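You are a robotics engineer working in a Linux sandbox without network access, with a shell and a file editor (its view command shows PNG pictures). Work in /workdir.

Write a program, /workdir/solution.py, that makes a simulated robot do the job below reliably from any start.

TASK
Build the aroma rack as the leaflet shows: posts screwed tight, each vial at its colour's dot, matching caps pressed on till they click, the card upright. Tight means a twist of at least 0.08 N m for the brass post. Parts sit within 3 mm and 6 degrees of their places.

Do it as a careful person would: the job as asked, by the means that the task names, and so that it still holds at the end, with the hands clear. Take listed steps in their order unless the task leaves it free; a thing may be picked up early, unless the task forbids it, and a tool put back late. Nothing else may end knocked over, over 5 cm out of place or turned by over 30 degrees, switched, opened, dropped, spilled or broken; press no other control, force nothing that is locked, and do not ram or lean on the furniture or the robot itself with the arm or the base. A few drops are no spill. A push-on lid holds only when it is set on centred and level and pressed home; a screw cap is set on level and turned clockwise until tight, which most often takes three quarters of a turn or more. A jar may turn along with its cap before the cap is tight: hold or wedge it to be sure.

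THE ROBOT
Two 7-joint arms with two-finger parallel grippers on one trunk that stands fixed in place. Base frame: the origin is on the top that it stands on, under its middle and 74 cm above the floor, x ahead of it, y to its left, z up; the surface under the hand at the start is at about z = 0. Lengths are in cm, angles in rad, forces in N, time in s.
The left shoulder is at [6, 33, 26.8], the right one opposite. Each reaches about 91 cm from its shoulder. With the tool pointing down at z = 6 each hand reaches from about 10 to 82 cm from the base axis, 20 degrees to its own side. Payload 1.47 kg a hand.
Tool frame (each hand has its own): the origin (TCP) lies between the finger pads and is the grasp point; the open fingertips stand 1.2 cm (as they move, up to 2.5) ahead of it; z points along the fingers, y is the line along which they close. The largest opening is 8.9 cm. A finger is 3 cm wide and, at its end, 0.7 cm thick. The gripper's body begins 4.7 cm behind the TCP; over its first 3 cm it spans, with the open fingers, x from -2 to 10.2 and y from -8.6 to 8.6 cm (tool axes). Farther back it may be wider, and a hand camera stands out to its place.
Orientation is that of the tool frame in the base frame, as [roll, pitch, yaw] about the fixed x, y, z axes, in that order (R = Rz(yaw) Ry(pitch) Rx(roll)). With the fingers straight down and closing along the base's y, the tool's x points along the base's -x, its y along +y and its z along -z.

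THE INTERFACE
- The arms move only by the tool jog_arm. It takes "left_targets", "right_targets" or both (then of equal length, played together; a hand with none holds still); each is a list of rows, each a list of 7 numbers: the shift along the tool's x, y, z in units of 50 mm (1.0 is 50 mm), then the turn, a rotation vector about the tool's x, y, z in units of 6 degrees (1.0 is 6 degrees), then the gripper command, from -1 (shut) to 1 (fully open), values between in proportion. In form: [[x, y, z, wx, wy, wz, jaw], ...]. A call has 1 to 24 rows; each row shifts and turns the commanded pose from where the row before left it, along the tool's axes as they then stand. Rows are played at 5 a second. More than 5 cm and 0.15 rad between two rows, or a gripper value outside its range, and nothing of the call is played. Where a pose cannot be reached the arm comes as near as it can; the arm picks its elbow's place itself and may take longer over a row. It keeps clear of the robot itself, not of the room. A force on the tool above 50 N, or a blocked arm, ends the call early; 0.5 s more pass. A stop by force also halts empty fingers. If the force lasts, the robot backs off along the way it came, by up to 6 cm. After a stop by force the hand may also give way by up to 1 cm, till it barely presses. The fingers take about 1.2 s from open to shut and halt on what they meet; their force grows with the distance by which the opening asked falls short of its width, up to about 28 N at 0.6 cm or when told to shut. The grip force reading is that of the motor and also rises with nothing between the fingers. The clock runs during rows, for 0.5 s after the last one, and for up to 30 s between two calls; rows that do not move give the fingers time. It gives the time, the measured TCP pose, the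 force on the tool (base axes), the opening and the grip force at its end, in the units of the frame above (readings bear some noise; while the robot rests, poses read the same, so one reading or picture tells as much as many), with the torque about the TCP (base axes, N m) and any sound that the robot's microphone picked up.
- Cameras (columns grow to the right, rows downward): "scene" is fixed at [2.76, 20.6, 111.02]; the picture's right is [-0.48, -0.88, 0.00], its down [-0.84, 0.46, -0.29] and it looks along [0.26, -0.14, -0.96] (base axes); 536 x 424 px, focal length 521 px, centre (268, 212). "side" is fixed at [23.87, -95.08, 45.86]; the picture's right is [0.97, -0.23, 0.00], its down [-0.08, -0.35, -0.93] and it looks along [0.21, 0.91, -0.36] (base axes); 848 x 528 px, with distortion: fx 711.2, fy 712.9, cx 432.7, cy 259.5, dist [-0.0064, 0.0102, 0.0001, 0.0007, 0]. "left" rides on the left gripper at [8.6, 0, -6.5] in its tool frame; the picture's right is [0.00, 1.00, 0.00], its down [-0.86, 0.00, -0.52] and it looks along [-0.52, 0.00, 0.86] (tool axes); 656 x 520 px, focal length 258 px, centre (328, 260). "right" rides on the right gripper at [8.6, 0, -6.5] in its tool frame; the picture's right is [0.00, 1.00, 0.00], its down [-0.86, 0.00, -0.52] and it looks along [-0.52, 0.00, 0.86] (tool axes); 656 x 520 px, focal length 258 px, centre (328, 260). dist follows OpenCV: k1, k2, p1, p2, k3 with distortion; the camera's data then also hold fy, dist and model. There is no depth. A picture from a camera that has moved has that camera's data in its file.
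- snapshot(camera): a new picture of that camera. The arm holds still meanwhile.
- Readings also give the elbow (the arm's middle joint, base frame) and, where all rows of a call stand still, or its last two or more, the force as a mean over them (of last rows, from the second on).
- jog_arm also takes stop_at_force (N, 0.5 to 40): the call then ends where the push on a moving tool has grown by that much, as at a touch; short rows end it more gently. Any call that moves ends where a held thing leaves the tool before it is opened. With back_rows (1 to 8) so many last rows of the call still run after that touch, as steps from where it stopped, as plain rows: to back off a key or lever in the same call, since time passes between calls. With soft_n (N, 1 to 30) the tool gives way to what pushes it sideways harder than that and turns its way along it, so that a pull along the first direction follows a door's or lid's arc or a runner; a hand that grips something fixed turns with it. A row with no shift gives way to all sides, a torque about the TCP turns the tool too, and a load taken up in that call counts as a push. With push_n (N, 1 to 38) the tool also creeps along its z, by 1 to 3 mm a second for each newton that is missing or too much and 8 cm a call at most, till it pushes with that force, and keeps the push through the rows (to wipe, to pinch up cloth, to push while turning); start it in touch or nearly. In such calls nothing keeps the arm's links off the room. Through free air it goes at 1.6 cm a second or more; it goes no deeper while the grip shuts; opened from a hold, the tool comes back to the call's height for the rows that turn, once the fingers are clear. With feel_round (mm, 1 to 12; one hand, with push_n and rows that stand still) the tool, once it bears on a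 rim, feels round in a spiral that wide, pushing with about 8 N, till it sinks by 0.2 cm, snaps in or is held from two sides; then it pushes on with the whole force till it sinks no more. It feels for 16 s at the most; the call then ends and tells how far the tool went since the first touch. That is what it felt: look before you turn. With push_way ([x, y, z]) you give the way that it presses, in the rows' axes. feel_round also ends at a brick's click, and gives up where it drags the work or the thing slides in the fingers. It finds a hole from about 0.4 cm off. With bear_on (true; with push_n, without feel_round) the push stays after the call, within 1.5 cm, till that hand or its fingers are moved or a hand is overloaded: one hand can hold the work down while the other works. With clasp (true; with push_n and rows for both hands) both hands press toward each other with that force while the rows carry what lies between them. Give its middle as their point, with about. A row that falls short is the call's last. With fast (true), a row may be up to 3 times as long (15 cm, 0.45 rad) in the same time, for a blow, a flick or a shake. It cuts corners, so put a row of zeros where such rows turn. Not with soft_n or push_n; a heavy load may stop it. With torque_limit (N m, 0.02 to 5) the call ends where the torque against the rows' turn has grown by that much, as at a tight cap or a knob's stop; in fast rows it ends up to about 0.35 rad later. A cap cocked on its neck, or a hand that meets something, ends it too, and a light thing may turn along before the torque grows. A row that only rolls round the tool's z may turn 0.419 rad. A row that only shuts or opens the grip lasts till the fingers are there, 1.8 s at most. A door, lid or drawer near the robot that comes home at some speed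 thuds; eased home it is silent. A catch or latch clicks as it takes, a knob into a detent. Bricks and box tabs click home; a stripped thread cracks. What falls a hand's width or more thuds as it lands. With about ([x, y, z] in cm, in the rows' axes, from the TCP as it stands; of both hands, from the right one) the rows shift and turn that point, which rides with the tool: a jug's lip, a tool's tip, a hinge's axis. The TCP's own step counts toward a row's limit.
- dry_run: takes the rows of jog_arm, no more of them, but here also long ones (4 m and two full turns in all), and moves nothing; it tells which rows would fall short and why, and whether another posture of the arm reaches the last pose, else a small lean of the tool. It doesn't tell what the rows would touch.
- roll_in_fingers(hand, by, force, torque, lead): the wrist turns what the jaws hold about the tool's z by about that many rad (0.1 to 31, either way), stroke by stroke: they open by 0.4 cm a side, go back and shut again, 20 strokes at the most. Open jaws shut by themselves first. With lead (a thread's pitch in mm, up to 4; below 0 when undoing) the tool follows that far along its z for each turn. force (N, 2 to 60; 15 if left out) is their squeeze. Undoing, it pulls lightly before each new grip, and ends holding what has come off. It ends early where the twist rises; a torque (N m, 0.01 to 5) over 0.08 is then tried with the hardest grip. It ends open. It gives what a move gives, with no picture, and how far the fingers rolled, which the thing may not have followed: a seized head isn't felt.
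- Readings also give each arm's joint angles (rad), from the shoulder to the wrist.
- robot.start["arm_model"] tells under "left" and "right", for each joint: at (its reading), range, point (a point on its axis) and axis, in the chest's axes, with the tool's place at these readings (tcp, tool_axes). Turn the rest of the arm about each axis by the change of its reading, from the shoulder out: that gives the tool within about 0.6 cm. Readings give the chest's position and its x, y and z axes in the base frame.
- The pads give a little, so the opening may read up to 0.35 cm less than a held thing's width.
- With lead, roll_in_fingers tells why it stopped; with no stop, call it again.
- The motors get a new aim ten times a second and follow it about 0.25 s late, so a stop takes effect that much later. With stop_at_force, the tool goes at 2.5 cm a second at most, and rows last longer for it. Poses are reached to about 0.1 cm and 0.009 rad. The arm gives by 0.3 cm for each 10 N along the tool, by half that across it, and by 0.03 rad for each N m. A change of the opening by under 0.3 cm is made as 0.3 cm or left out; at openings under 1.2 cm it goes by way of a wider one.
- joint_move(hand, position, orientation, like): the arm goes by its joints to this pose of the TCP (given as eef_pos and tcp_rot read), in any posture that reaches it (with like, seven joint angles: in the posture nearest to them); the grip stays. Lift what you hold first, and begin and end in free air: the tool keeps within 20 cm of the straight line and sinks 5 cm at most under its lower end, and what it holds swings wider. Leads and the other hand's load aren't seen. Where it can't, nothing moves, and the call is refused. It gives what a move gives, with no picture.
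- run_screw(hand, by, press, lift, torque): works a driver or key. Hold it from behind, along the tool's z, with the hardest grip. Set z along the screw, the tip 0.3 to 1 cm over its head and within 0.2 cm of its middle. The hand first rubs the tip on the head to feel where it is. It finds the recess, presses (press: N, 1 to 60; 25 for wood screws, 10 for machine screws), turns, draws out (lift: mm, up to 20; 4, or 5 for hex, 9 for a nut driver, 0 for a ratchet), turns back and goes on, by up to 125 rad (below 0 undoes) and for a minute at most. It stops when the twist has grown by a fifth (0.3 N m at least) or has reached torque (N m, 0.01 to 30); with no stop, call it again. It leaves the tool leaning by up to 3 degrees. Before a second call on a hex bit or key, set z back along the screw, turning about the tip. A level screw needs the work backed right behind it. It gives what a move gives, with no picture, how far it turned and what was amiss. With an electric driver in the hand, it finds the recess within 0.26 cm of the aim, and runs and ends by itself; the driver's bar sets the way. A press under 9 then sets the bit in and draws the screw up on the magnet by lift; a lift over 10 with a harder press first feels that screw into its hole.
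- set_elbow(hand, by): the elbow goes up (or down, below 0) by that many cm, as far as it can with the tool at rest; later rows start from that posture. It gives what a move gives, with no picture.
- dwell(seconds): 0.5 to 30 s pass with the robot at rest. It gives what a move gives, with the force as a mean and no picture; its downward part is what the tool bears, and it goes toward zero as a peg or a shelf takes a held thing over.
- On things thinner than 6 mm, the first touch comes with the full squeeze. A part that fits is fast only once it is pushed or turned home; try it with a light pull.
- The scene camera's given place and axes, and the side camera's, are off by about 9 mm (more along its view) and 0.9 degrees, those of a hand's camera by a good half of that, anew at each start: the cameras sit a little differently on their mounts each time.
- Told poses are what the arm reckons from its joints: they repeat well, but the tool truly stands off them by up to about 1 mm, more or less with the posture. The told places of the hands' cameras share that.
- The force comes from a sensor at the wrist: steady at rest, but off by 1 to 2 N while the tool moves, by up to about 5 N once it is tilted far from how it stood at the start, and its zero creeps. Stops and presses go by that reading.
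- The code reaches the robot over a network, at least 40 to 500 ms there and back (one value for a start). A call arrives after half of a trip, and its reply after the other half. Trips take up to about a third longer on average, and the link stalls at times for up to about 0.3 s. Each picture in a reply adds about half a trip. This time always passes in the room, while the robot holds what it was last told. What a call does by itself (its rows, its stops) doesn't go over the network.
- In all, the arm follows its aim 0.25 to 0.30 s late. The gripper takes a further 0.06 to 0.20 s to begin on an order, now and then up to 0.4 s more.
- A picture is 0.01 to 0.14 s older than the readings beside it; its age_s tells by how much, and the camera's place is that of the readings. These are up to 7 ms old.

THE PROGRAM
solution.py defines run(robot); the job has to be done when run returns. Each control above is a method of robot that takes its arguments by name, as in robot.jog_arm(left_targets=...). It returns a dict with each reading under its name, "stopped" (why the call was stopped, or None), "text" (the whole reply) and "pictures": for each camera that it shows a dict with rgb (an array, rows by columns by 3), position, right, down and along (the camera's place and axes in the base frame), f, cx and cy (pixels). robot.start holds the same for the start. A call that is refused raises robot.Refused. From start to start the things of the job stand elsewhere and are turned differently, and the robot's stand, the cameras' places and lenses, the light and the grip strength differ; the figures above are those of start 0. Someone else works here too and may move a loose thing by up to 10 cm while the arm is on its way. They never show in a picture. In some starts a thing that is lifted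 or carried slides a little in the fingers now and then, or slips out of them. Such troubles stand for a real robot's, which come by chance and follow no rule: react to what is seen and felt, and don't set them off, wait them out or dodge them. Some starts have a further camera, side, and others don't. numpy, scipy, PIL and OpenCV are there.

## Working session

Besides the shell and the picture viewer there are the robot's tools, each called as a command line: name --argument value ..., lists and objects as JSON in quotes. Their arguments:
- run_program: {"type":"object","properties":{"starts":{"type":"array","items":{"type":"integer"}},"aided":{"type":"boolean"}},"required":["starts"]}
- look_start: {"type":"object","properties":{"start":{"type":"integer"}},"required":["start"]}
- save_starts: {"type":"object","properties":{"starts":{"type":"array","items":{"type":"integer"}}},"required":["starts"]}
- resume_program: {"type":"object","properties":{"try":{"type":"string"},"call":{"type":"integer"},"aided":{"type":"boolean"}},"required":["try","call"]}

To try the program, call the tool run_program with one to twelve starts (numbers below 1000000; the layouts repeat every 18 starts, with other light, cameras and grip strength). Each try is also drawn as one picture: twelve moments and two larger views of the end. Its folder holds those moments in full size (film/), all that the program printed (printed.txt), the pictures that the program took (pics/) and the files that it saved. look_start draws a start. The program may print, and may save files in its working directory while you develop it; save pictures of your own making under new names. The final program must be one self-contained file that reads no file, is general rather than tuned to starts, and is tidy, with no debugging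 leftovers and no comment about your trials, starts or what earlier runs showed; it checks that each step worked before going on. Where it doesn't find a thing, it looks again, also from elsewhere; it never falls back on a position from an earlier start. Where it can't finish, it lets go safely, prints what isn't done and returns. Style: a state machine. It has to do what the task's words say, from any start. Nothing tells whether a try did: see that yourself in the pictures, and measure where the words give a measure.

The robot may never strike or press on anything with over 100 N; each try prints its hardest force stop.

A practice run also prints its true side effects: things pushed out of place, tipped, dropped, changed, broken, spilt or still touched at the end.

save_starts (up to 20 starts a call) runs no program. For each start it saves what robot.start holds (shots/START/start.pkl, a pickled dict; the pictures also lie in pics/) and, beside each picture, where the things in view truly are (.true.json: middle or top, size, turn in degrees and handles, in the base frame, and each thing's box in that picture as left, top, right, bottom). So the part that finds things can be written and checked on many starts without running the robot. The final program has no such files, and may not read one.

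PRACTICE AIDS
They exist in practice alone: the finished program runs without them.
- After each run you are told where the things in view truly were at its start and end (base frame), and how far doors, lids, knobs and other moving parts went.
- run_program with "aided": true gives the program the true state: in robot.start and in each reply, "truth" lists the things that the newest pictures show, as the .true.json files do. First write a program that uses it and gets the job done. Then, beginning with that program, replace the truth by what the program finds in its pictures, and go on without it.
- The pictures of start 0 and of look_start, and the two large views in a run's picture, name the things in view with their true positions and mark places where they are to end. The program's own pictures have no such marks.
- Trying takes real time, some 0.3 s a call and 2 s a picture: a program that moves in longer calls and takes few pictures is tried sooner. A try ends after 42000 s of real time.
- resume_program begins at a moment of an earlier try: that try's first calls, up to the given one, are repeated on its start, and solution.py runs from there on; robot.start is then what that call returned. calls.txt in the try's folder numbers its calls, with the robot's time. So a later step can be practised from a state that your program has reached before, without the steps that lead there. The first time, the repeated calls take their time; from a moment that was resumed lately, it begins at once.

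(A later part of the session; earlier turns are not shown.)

View /workdir/v/a.png

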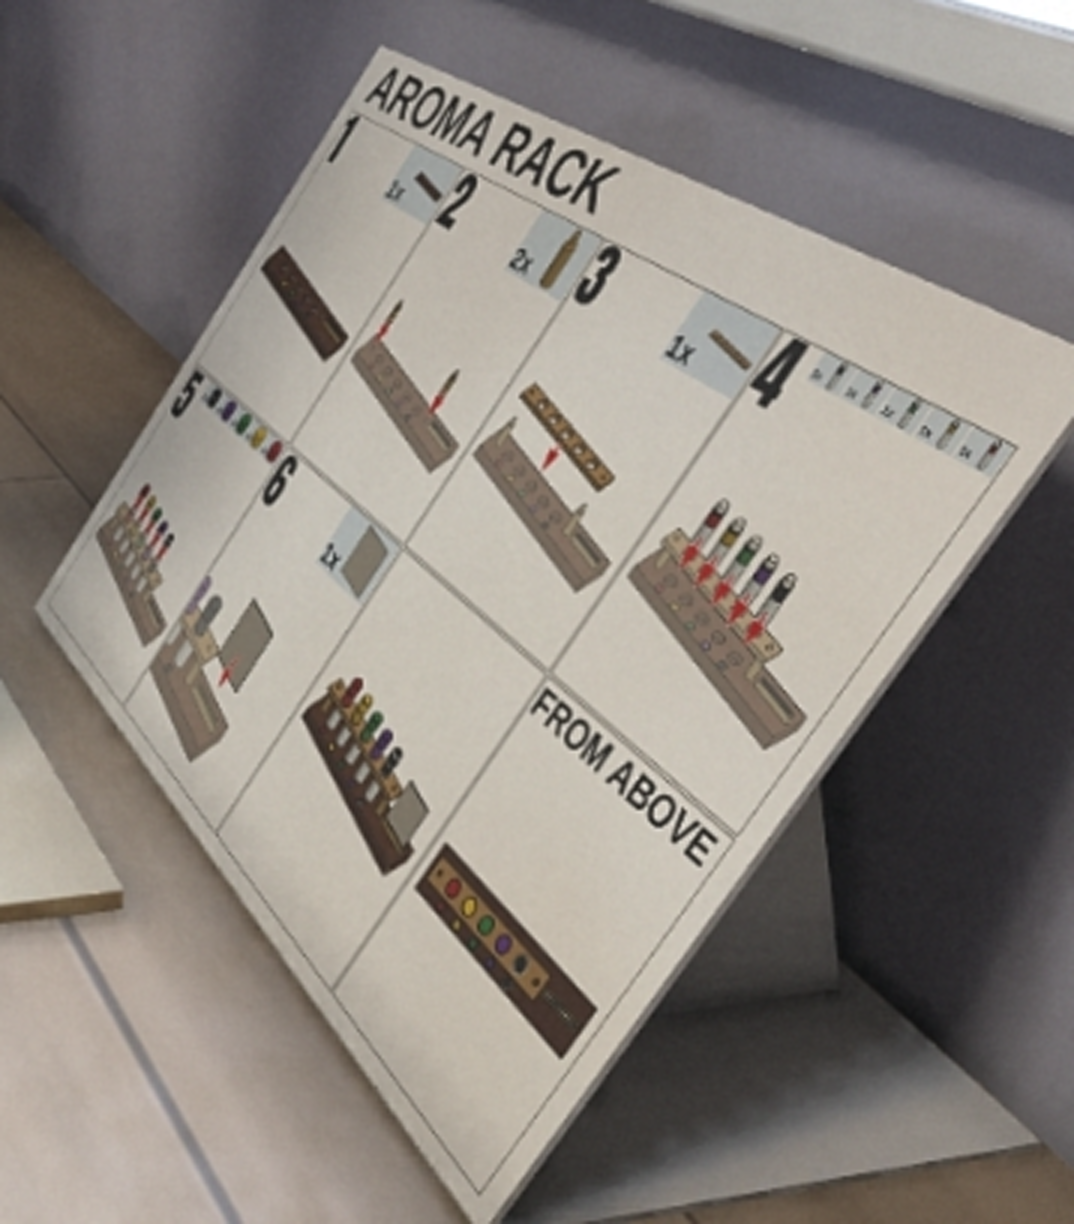

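View /workdir/v/b.png

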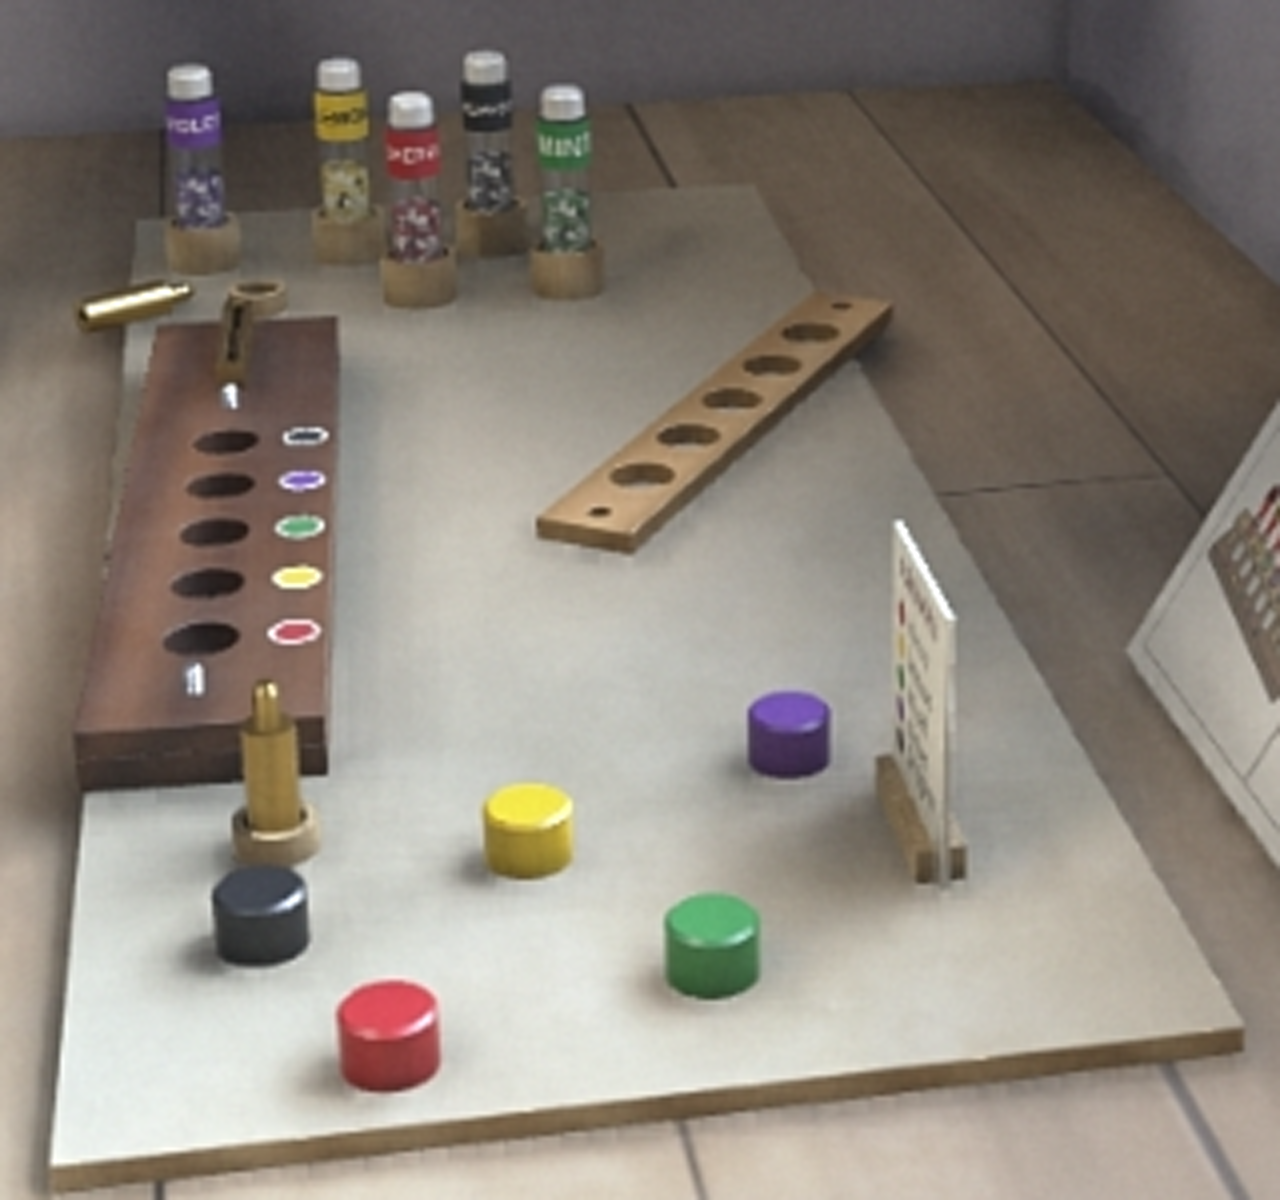

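View /workdir/v/side0.png

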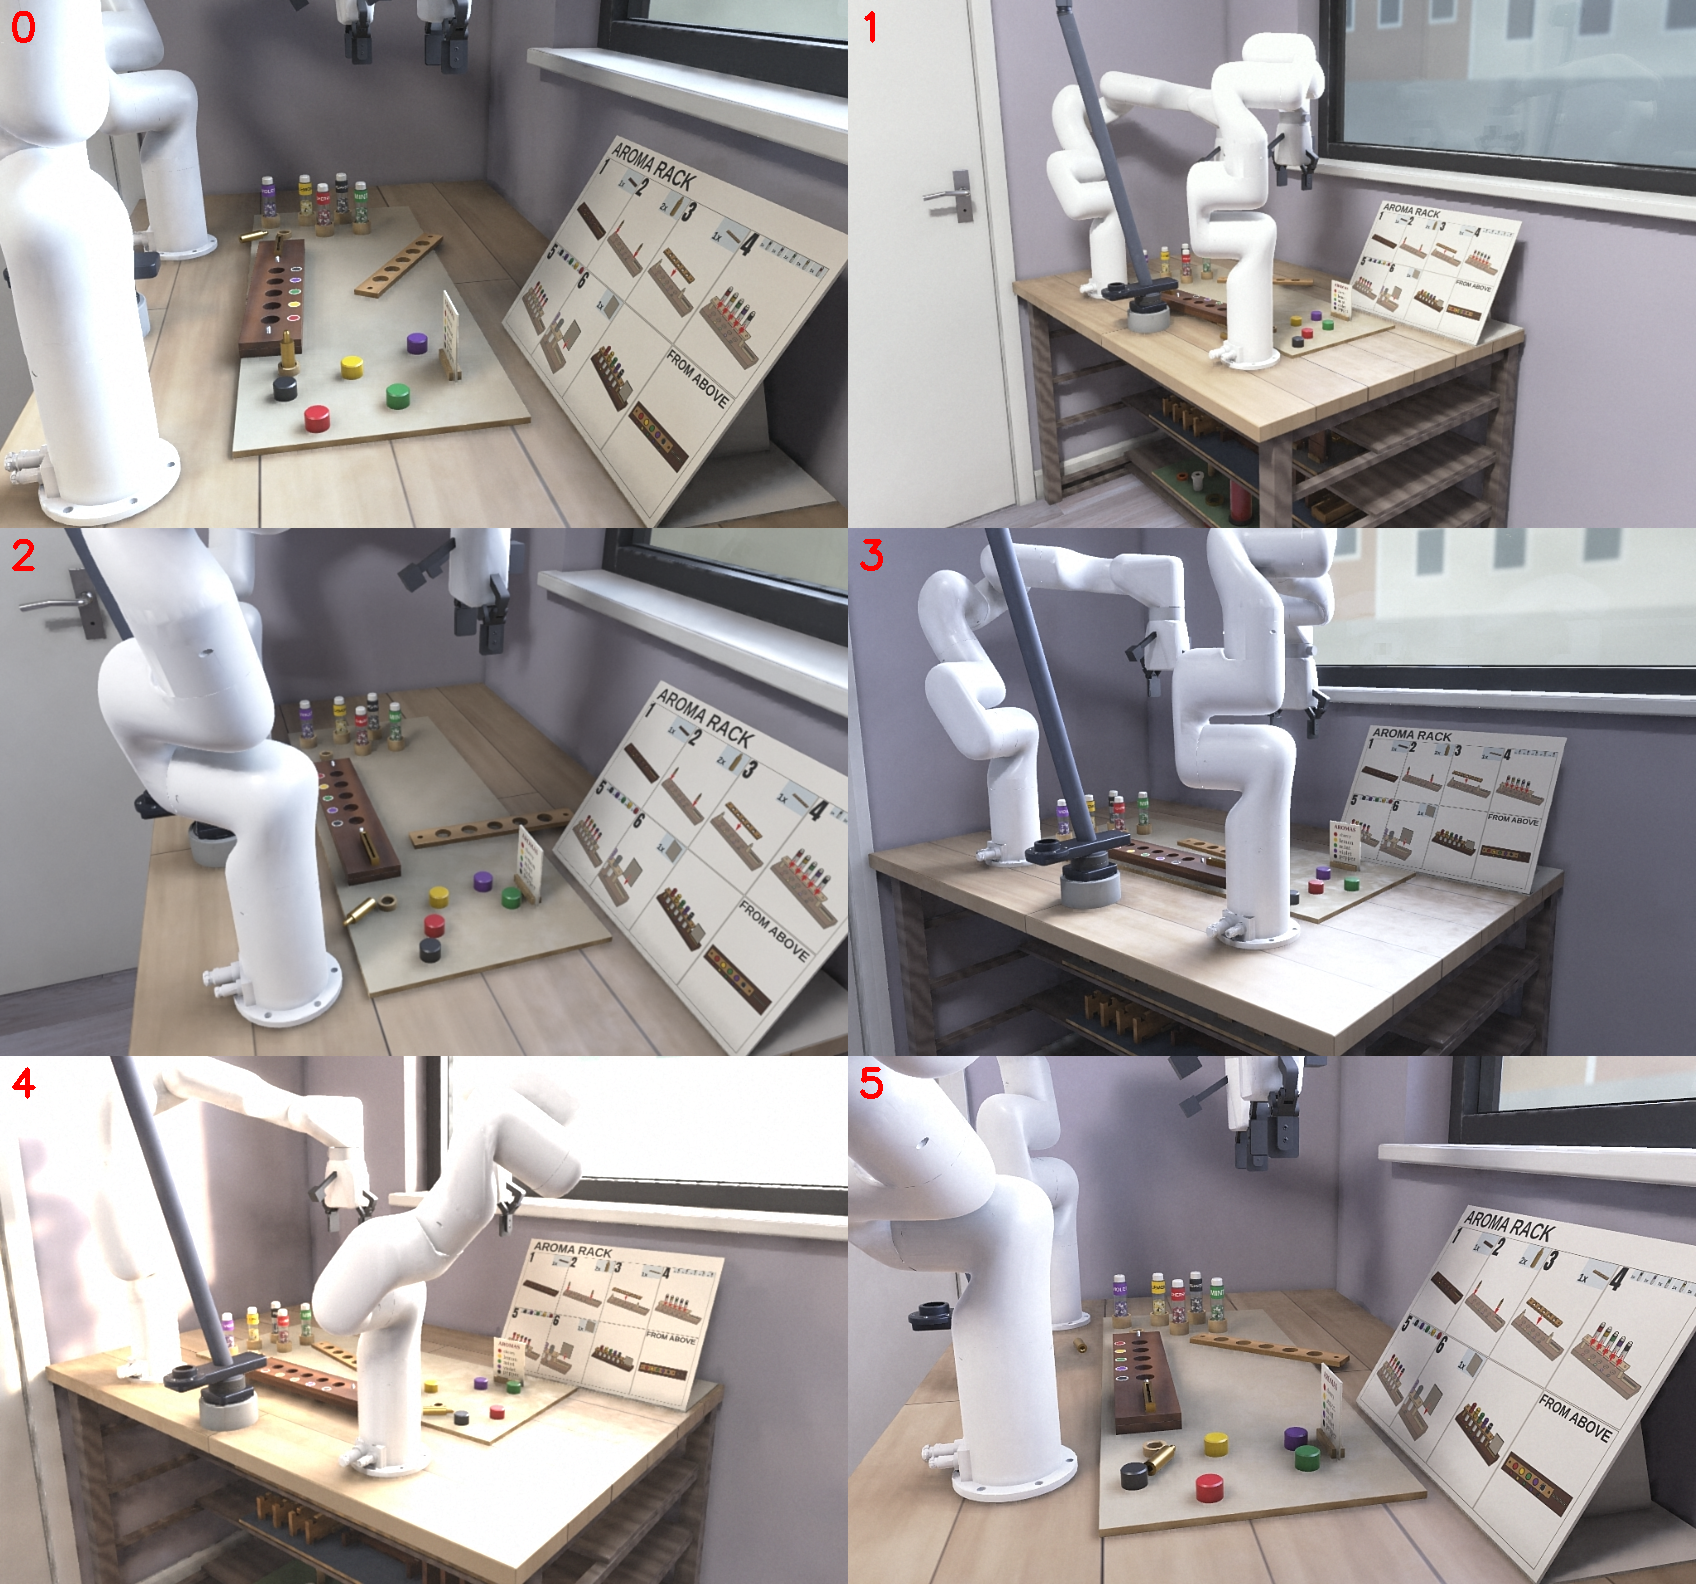

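View /workdir/v/side1.png

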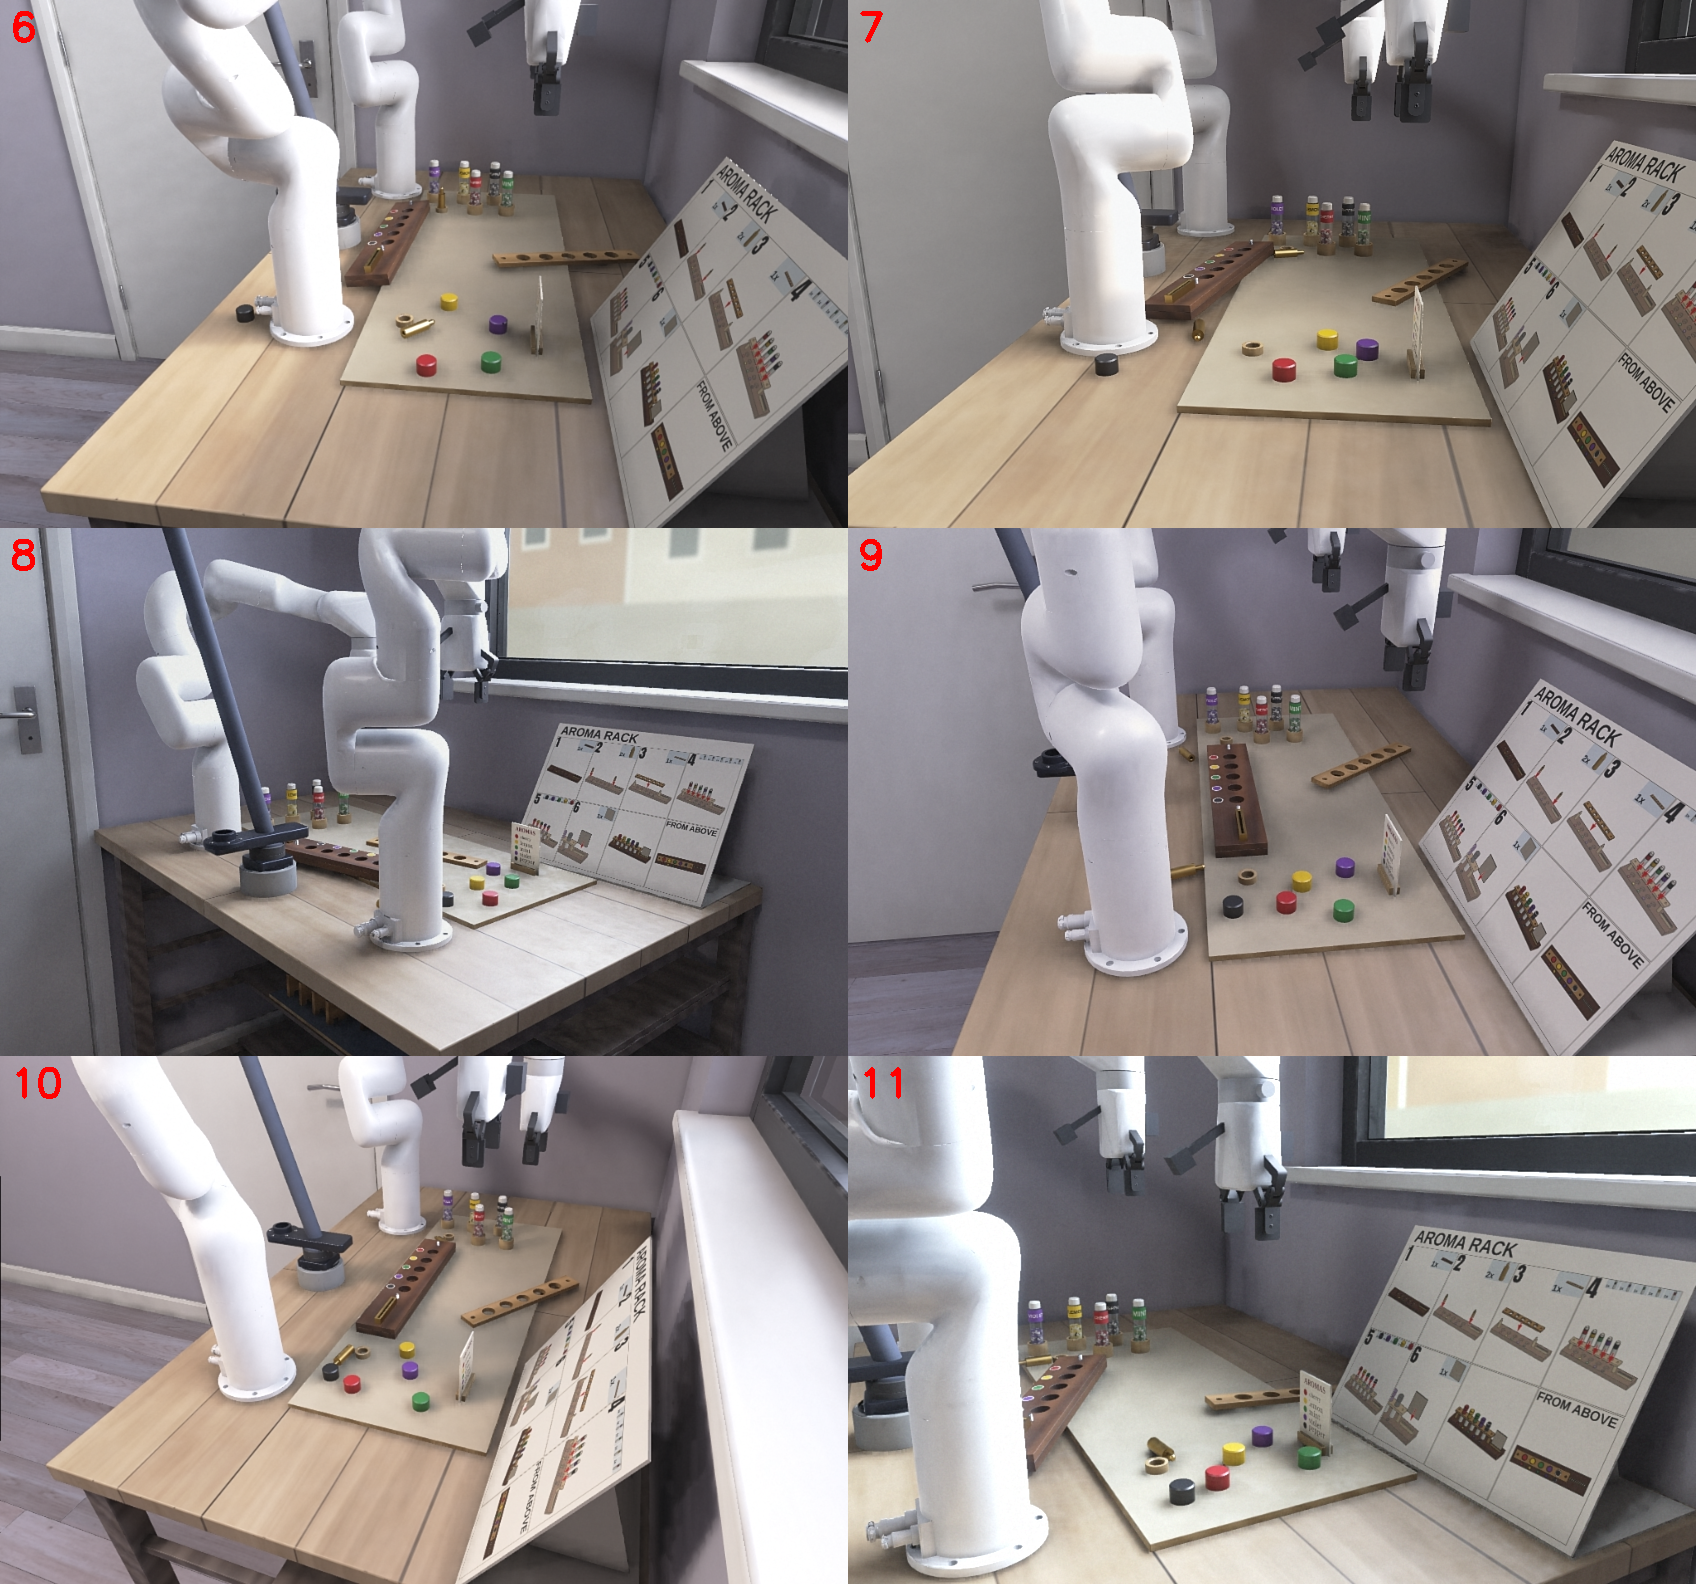

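View /workdir/v/side2.png

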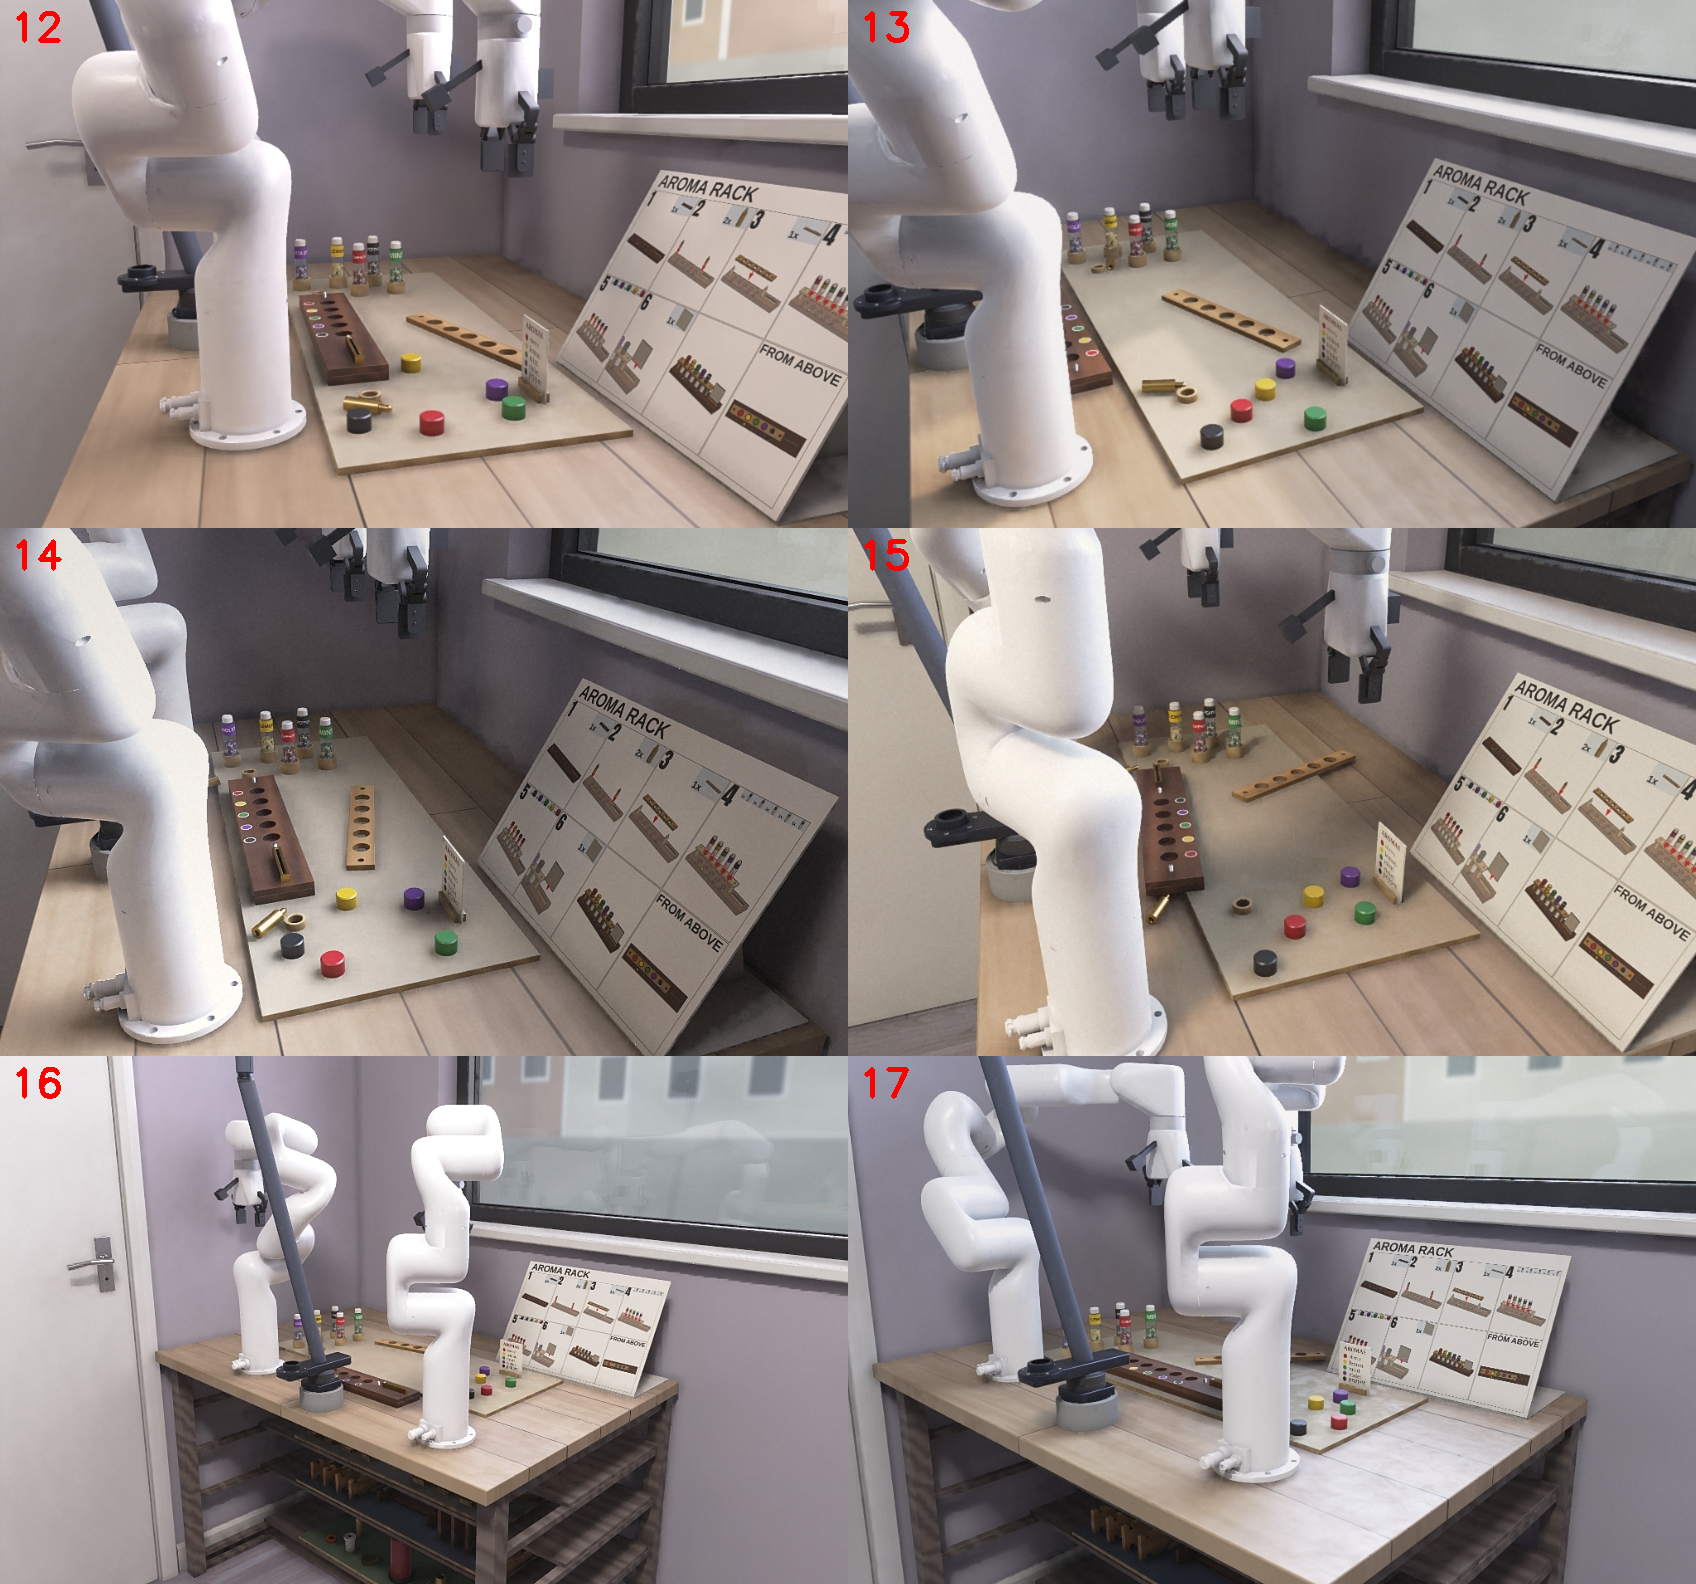

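```bash
cd /workdir; python3 -c "
import cv2,numpy as np
for k in range(2):
    ims=[cv2.imread(f'shots/{s}/pics/000_scene.png') for s in range(9*k,9*k+9)]
    print([i.shape for i in ims])
    ims=[cv2.resize(i,(600,474)) for i in ims]
    for j,i in enumerate(ims): cv2.putText(i,str(9*k+j),(10,40),0,1.3,(0,0,255),3)
    cv2.imwrite(f'v/scene{k}.png',np.vstack([np.hstack(ims[3*j:3*j+3]) for j in range(3)]))
"
```

```text
[(424, 536, 3), (424, 536, 3), (424, 536, 3), (424, 536, 3), (424, 536, 3), (424, 536, 3), (424, 536, 3), (424, 536, 3), (424, 536, 3)]
[(424, 536, 3), (424, 536, 3), (424, 536, 3), (424, 536, 3), (424, 536, 3), (424, 536, 3), (424, 536, 3), (424, 536, 3), (424, 536, 3)]
```

View /workdir/v/scene0.png

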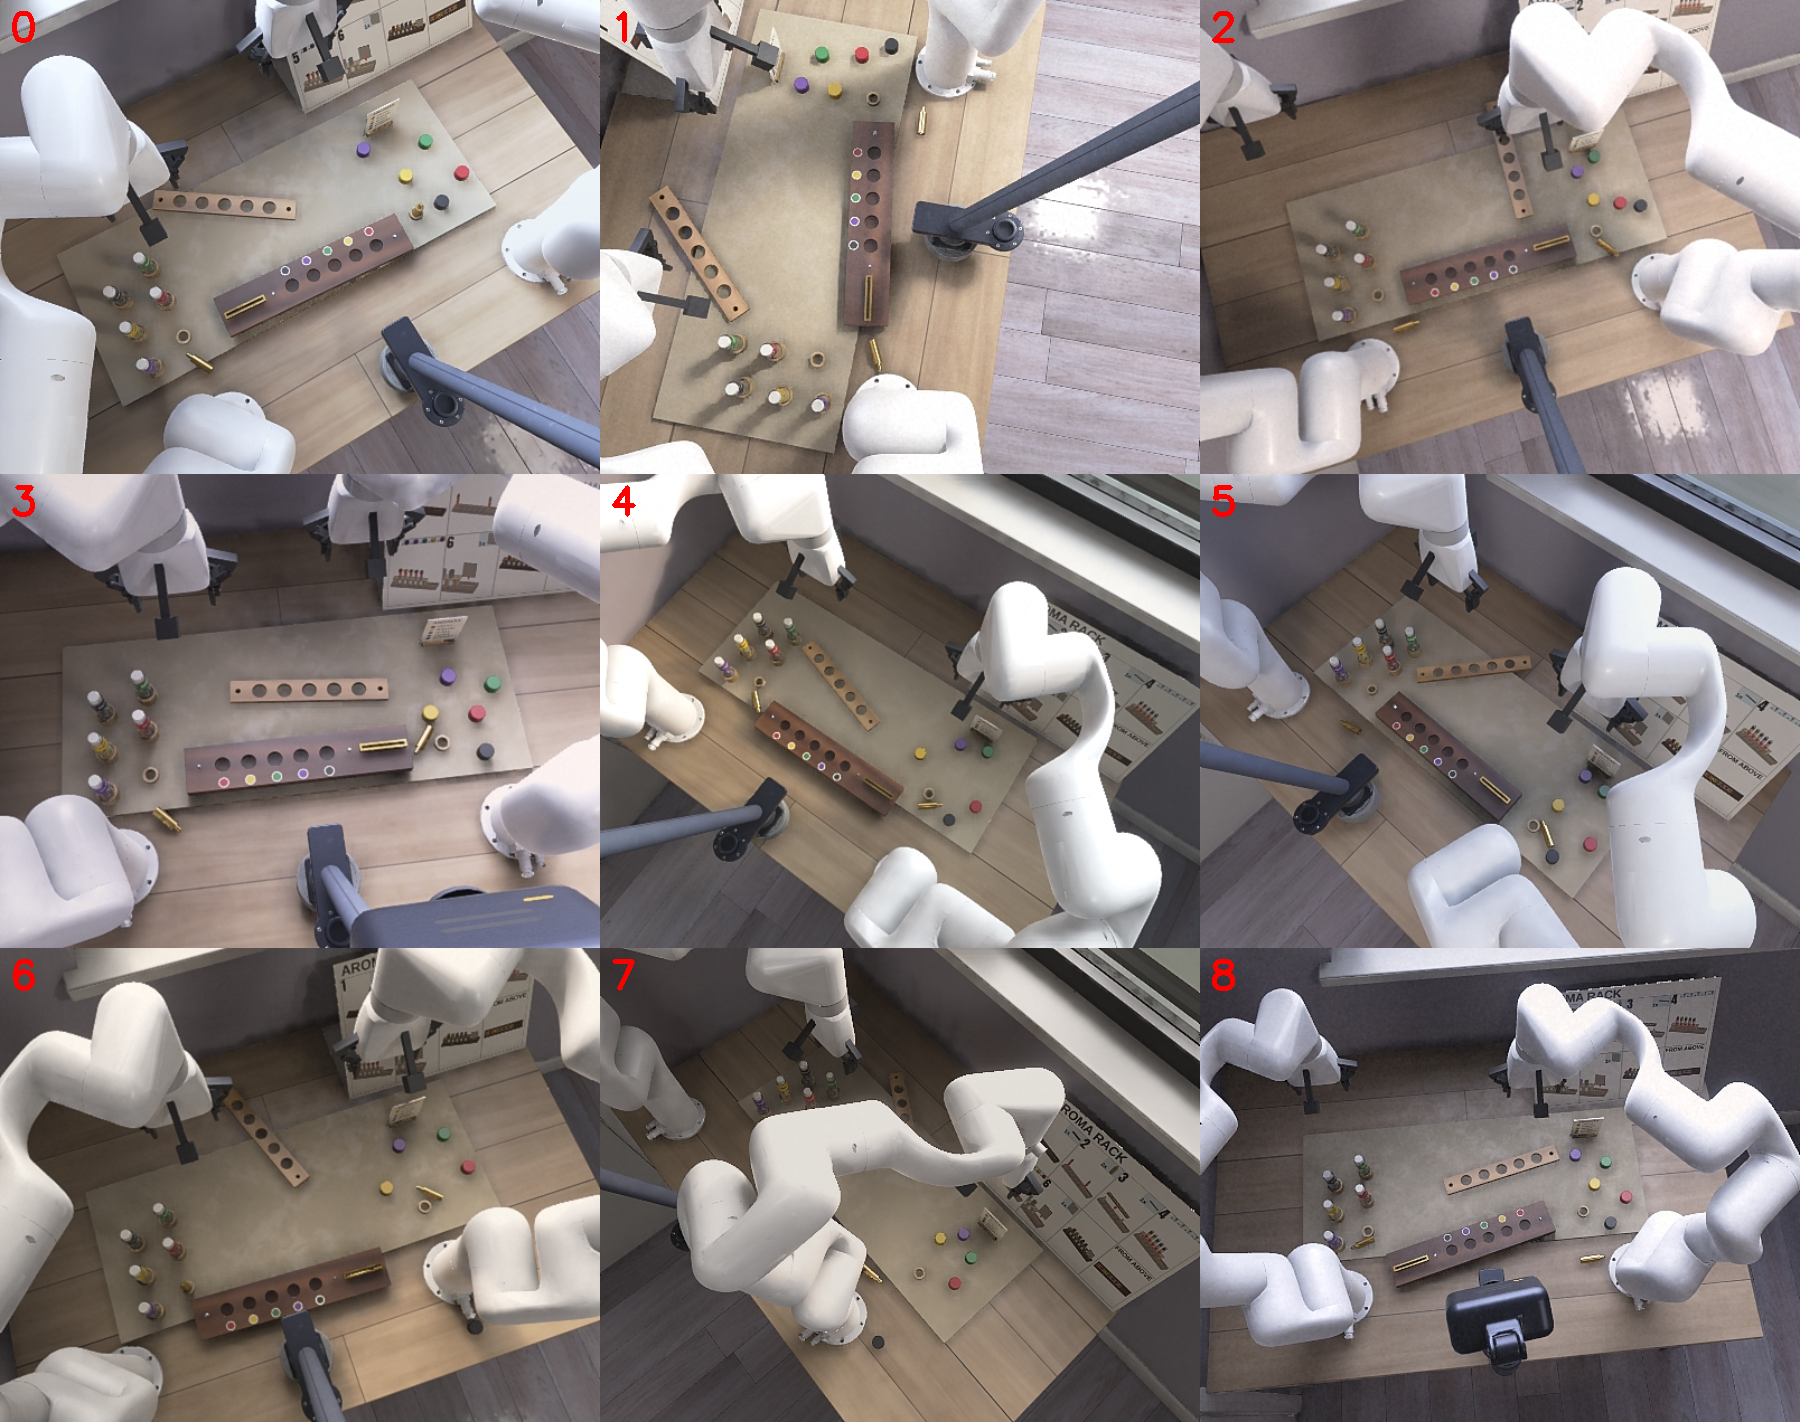

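View /workdir/v/scene1.png

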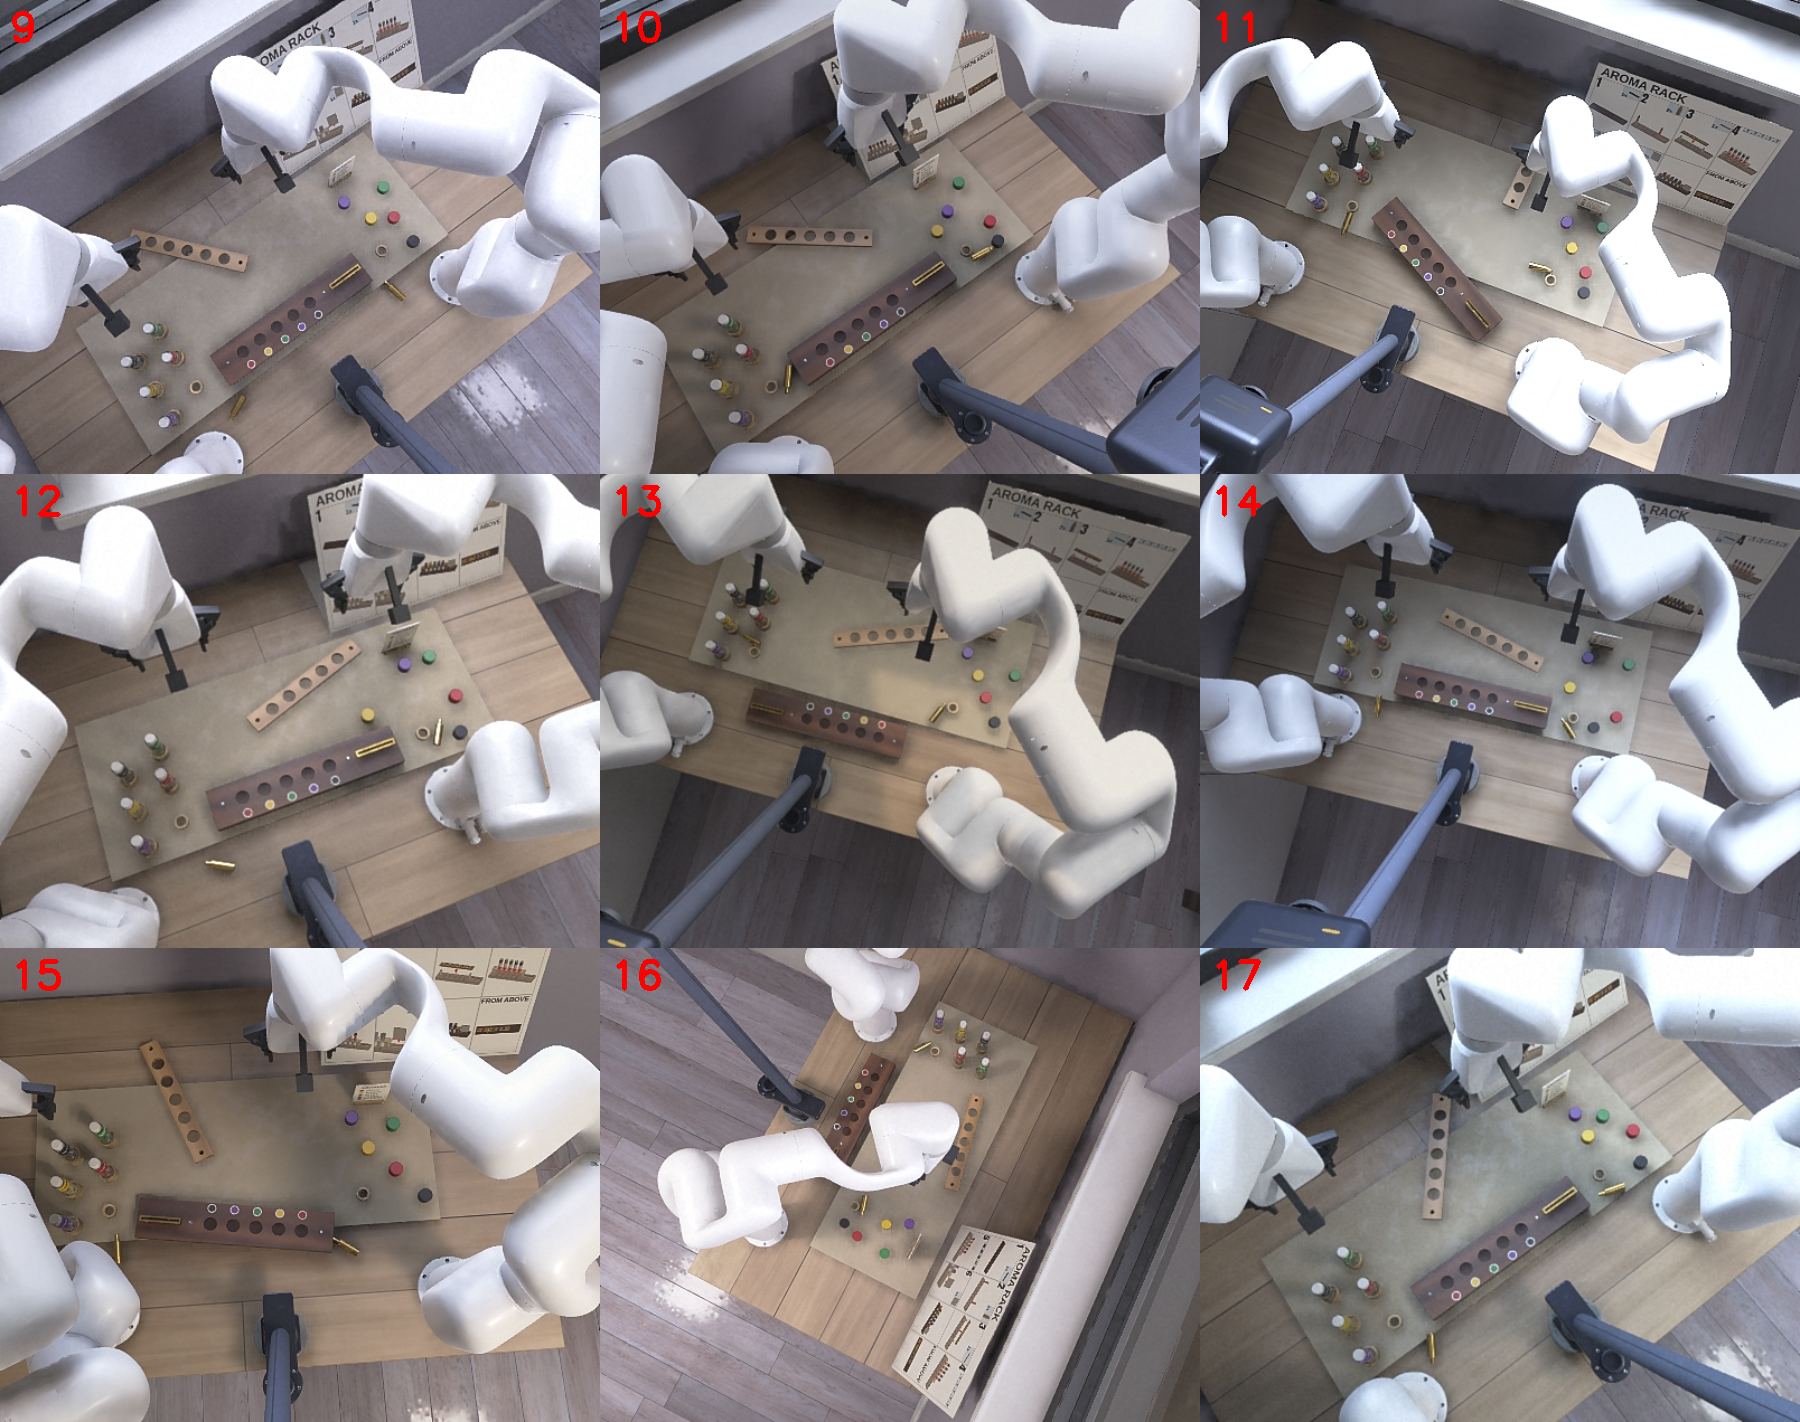

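```bash
cd /workdir; cat > solution.py <<'EOF'
import numpy as np, os, sys, time, pickle
from scipy.spatial.transform import Rotation as Rot

def pose(r, h):
    return np.array(r[h+'_eef_pos']), Rot.from_euler('xyz', r[h+'_tcp_rot']).as_matrix()
def down(yaw, pitch=0):
    # yaw: direction of tool x in base frame
    return Rot.from_euler('z', yaw).as_matrix() @ np.diag([1.,-1,-1]) @ Rot.from_euler('y', pitch).as_matrix()
def rows_to(p0,R0,p1,R1,jaw):
    w=Rot.from_matrix(R0.T@R1).as_rotvec()
    n=int(max(1,np.ceil(np.linalg.norm(p1-p0)/4.0),np.ceil(np.linalg.norm(w)/0.14)))
    rows=[];R=R0
    for i in range(n):
        rows.append(list(R.T@(p1-p0)/n/5)+list(w/n/np.radians(6))+[jaw])
        R=R@Rot.from_rotvec(w/n).as_matrix()
    return rows
def run(robot):
    print(os.getcwd(), os.path.exists('/workdir/shots'), sys.version, [a for a in dir(robot) if not a.startswith('_')])
    st={'r':robot.start}
    print(robot.start.keys())
    def go(h,p,R,jaw=1):
        p0,R0=pose(st['r'],h)
        rows=rows_to(p0,R0,np.array(p,float),R,jaw)
        for i in range(0,len(rows),24):
            t=time.time()
            r=robot.jog_arm(**{h+'_targets':rows[i:i+24]})
            st['r']=r
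            print('---',time.time()-t,p,list(r['pictures']),r['stopped']);print(r['text'])
    def snap(c):
        t=time.time()
        r=robot.snapshot(camera=c)
        print('snap',time.time()-t,r.keys(),r['text'][:200])
    go('left',[35,30,30],down(np.pi))
    go('right',[33,5,25],down(np.pi))
    snap('right')
    go('right',[27,-3,14],down(np.pi))
    snap('right')
    go('right',[27,17,14],down(np.pi))
    snap('right')
    go('right',[30,-17,12],down(np.pi),-1)
    snap('right')
    p0,R0=pose(st['r'],'right')
    for tgt in ([12,-24,3],[15,-28,3],[20,-30,3],[9,24,3]):
        r=robot.dry_run(right_targets=[list(R0.T@(np.array(tgt)-p0)/5)+[0,0,0,1]])
        print(tgt,r)
    r=robot.dwell(seconds=0.5); print(r)
EOF
```

```text
(no output)
```

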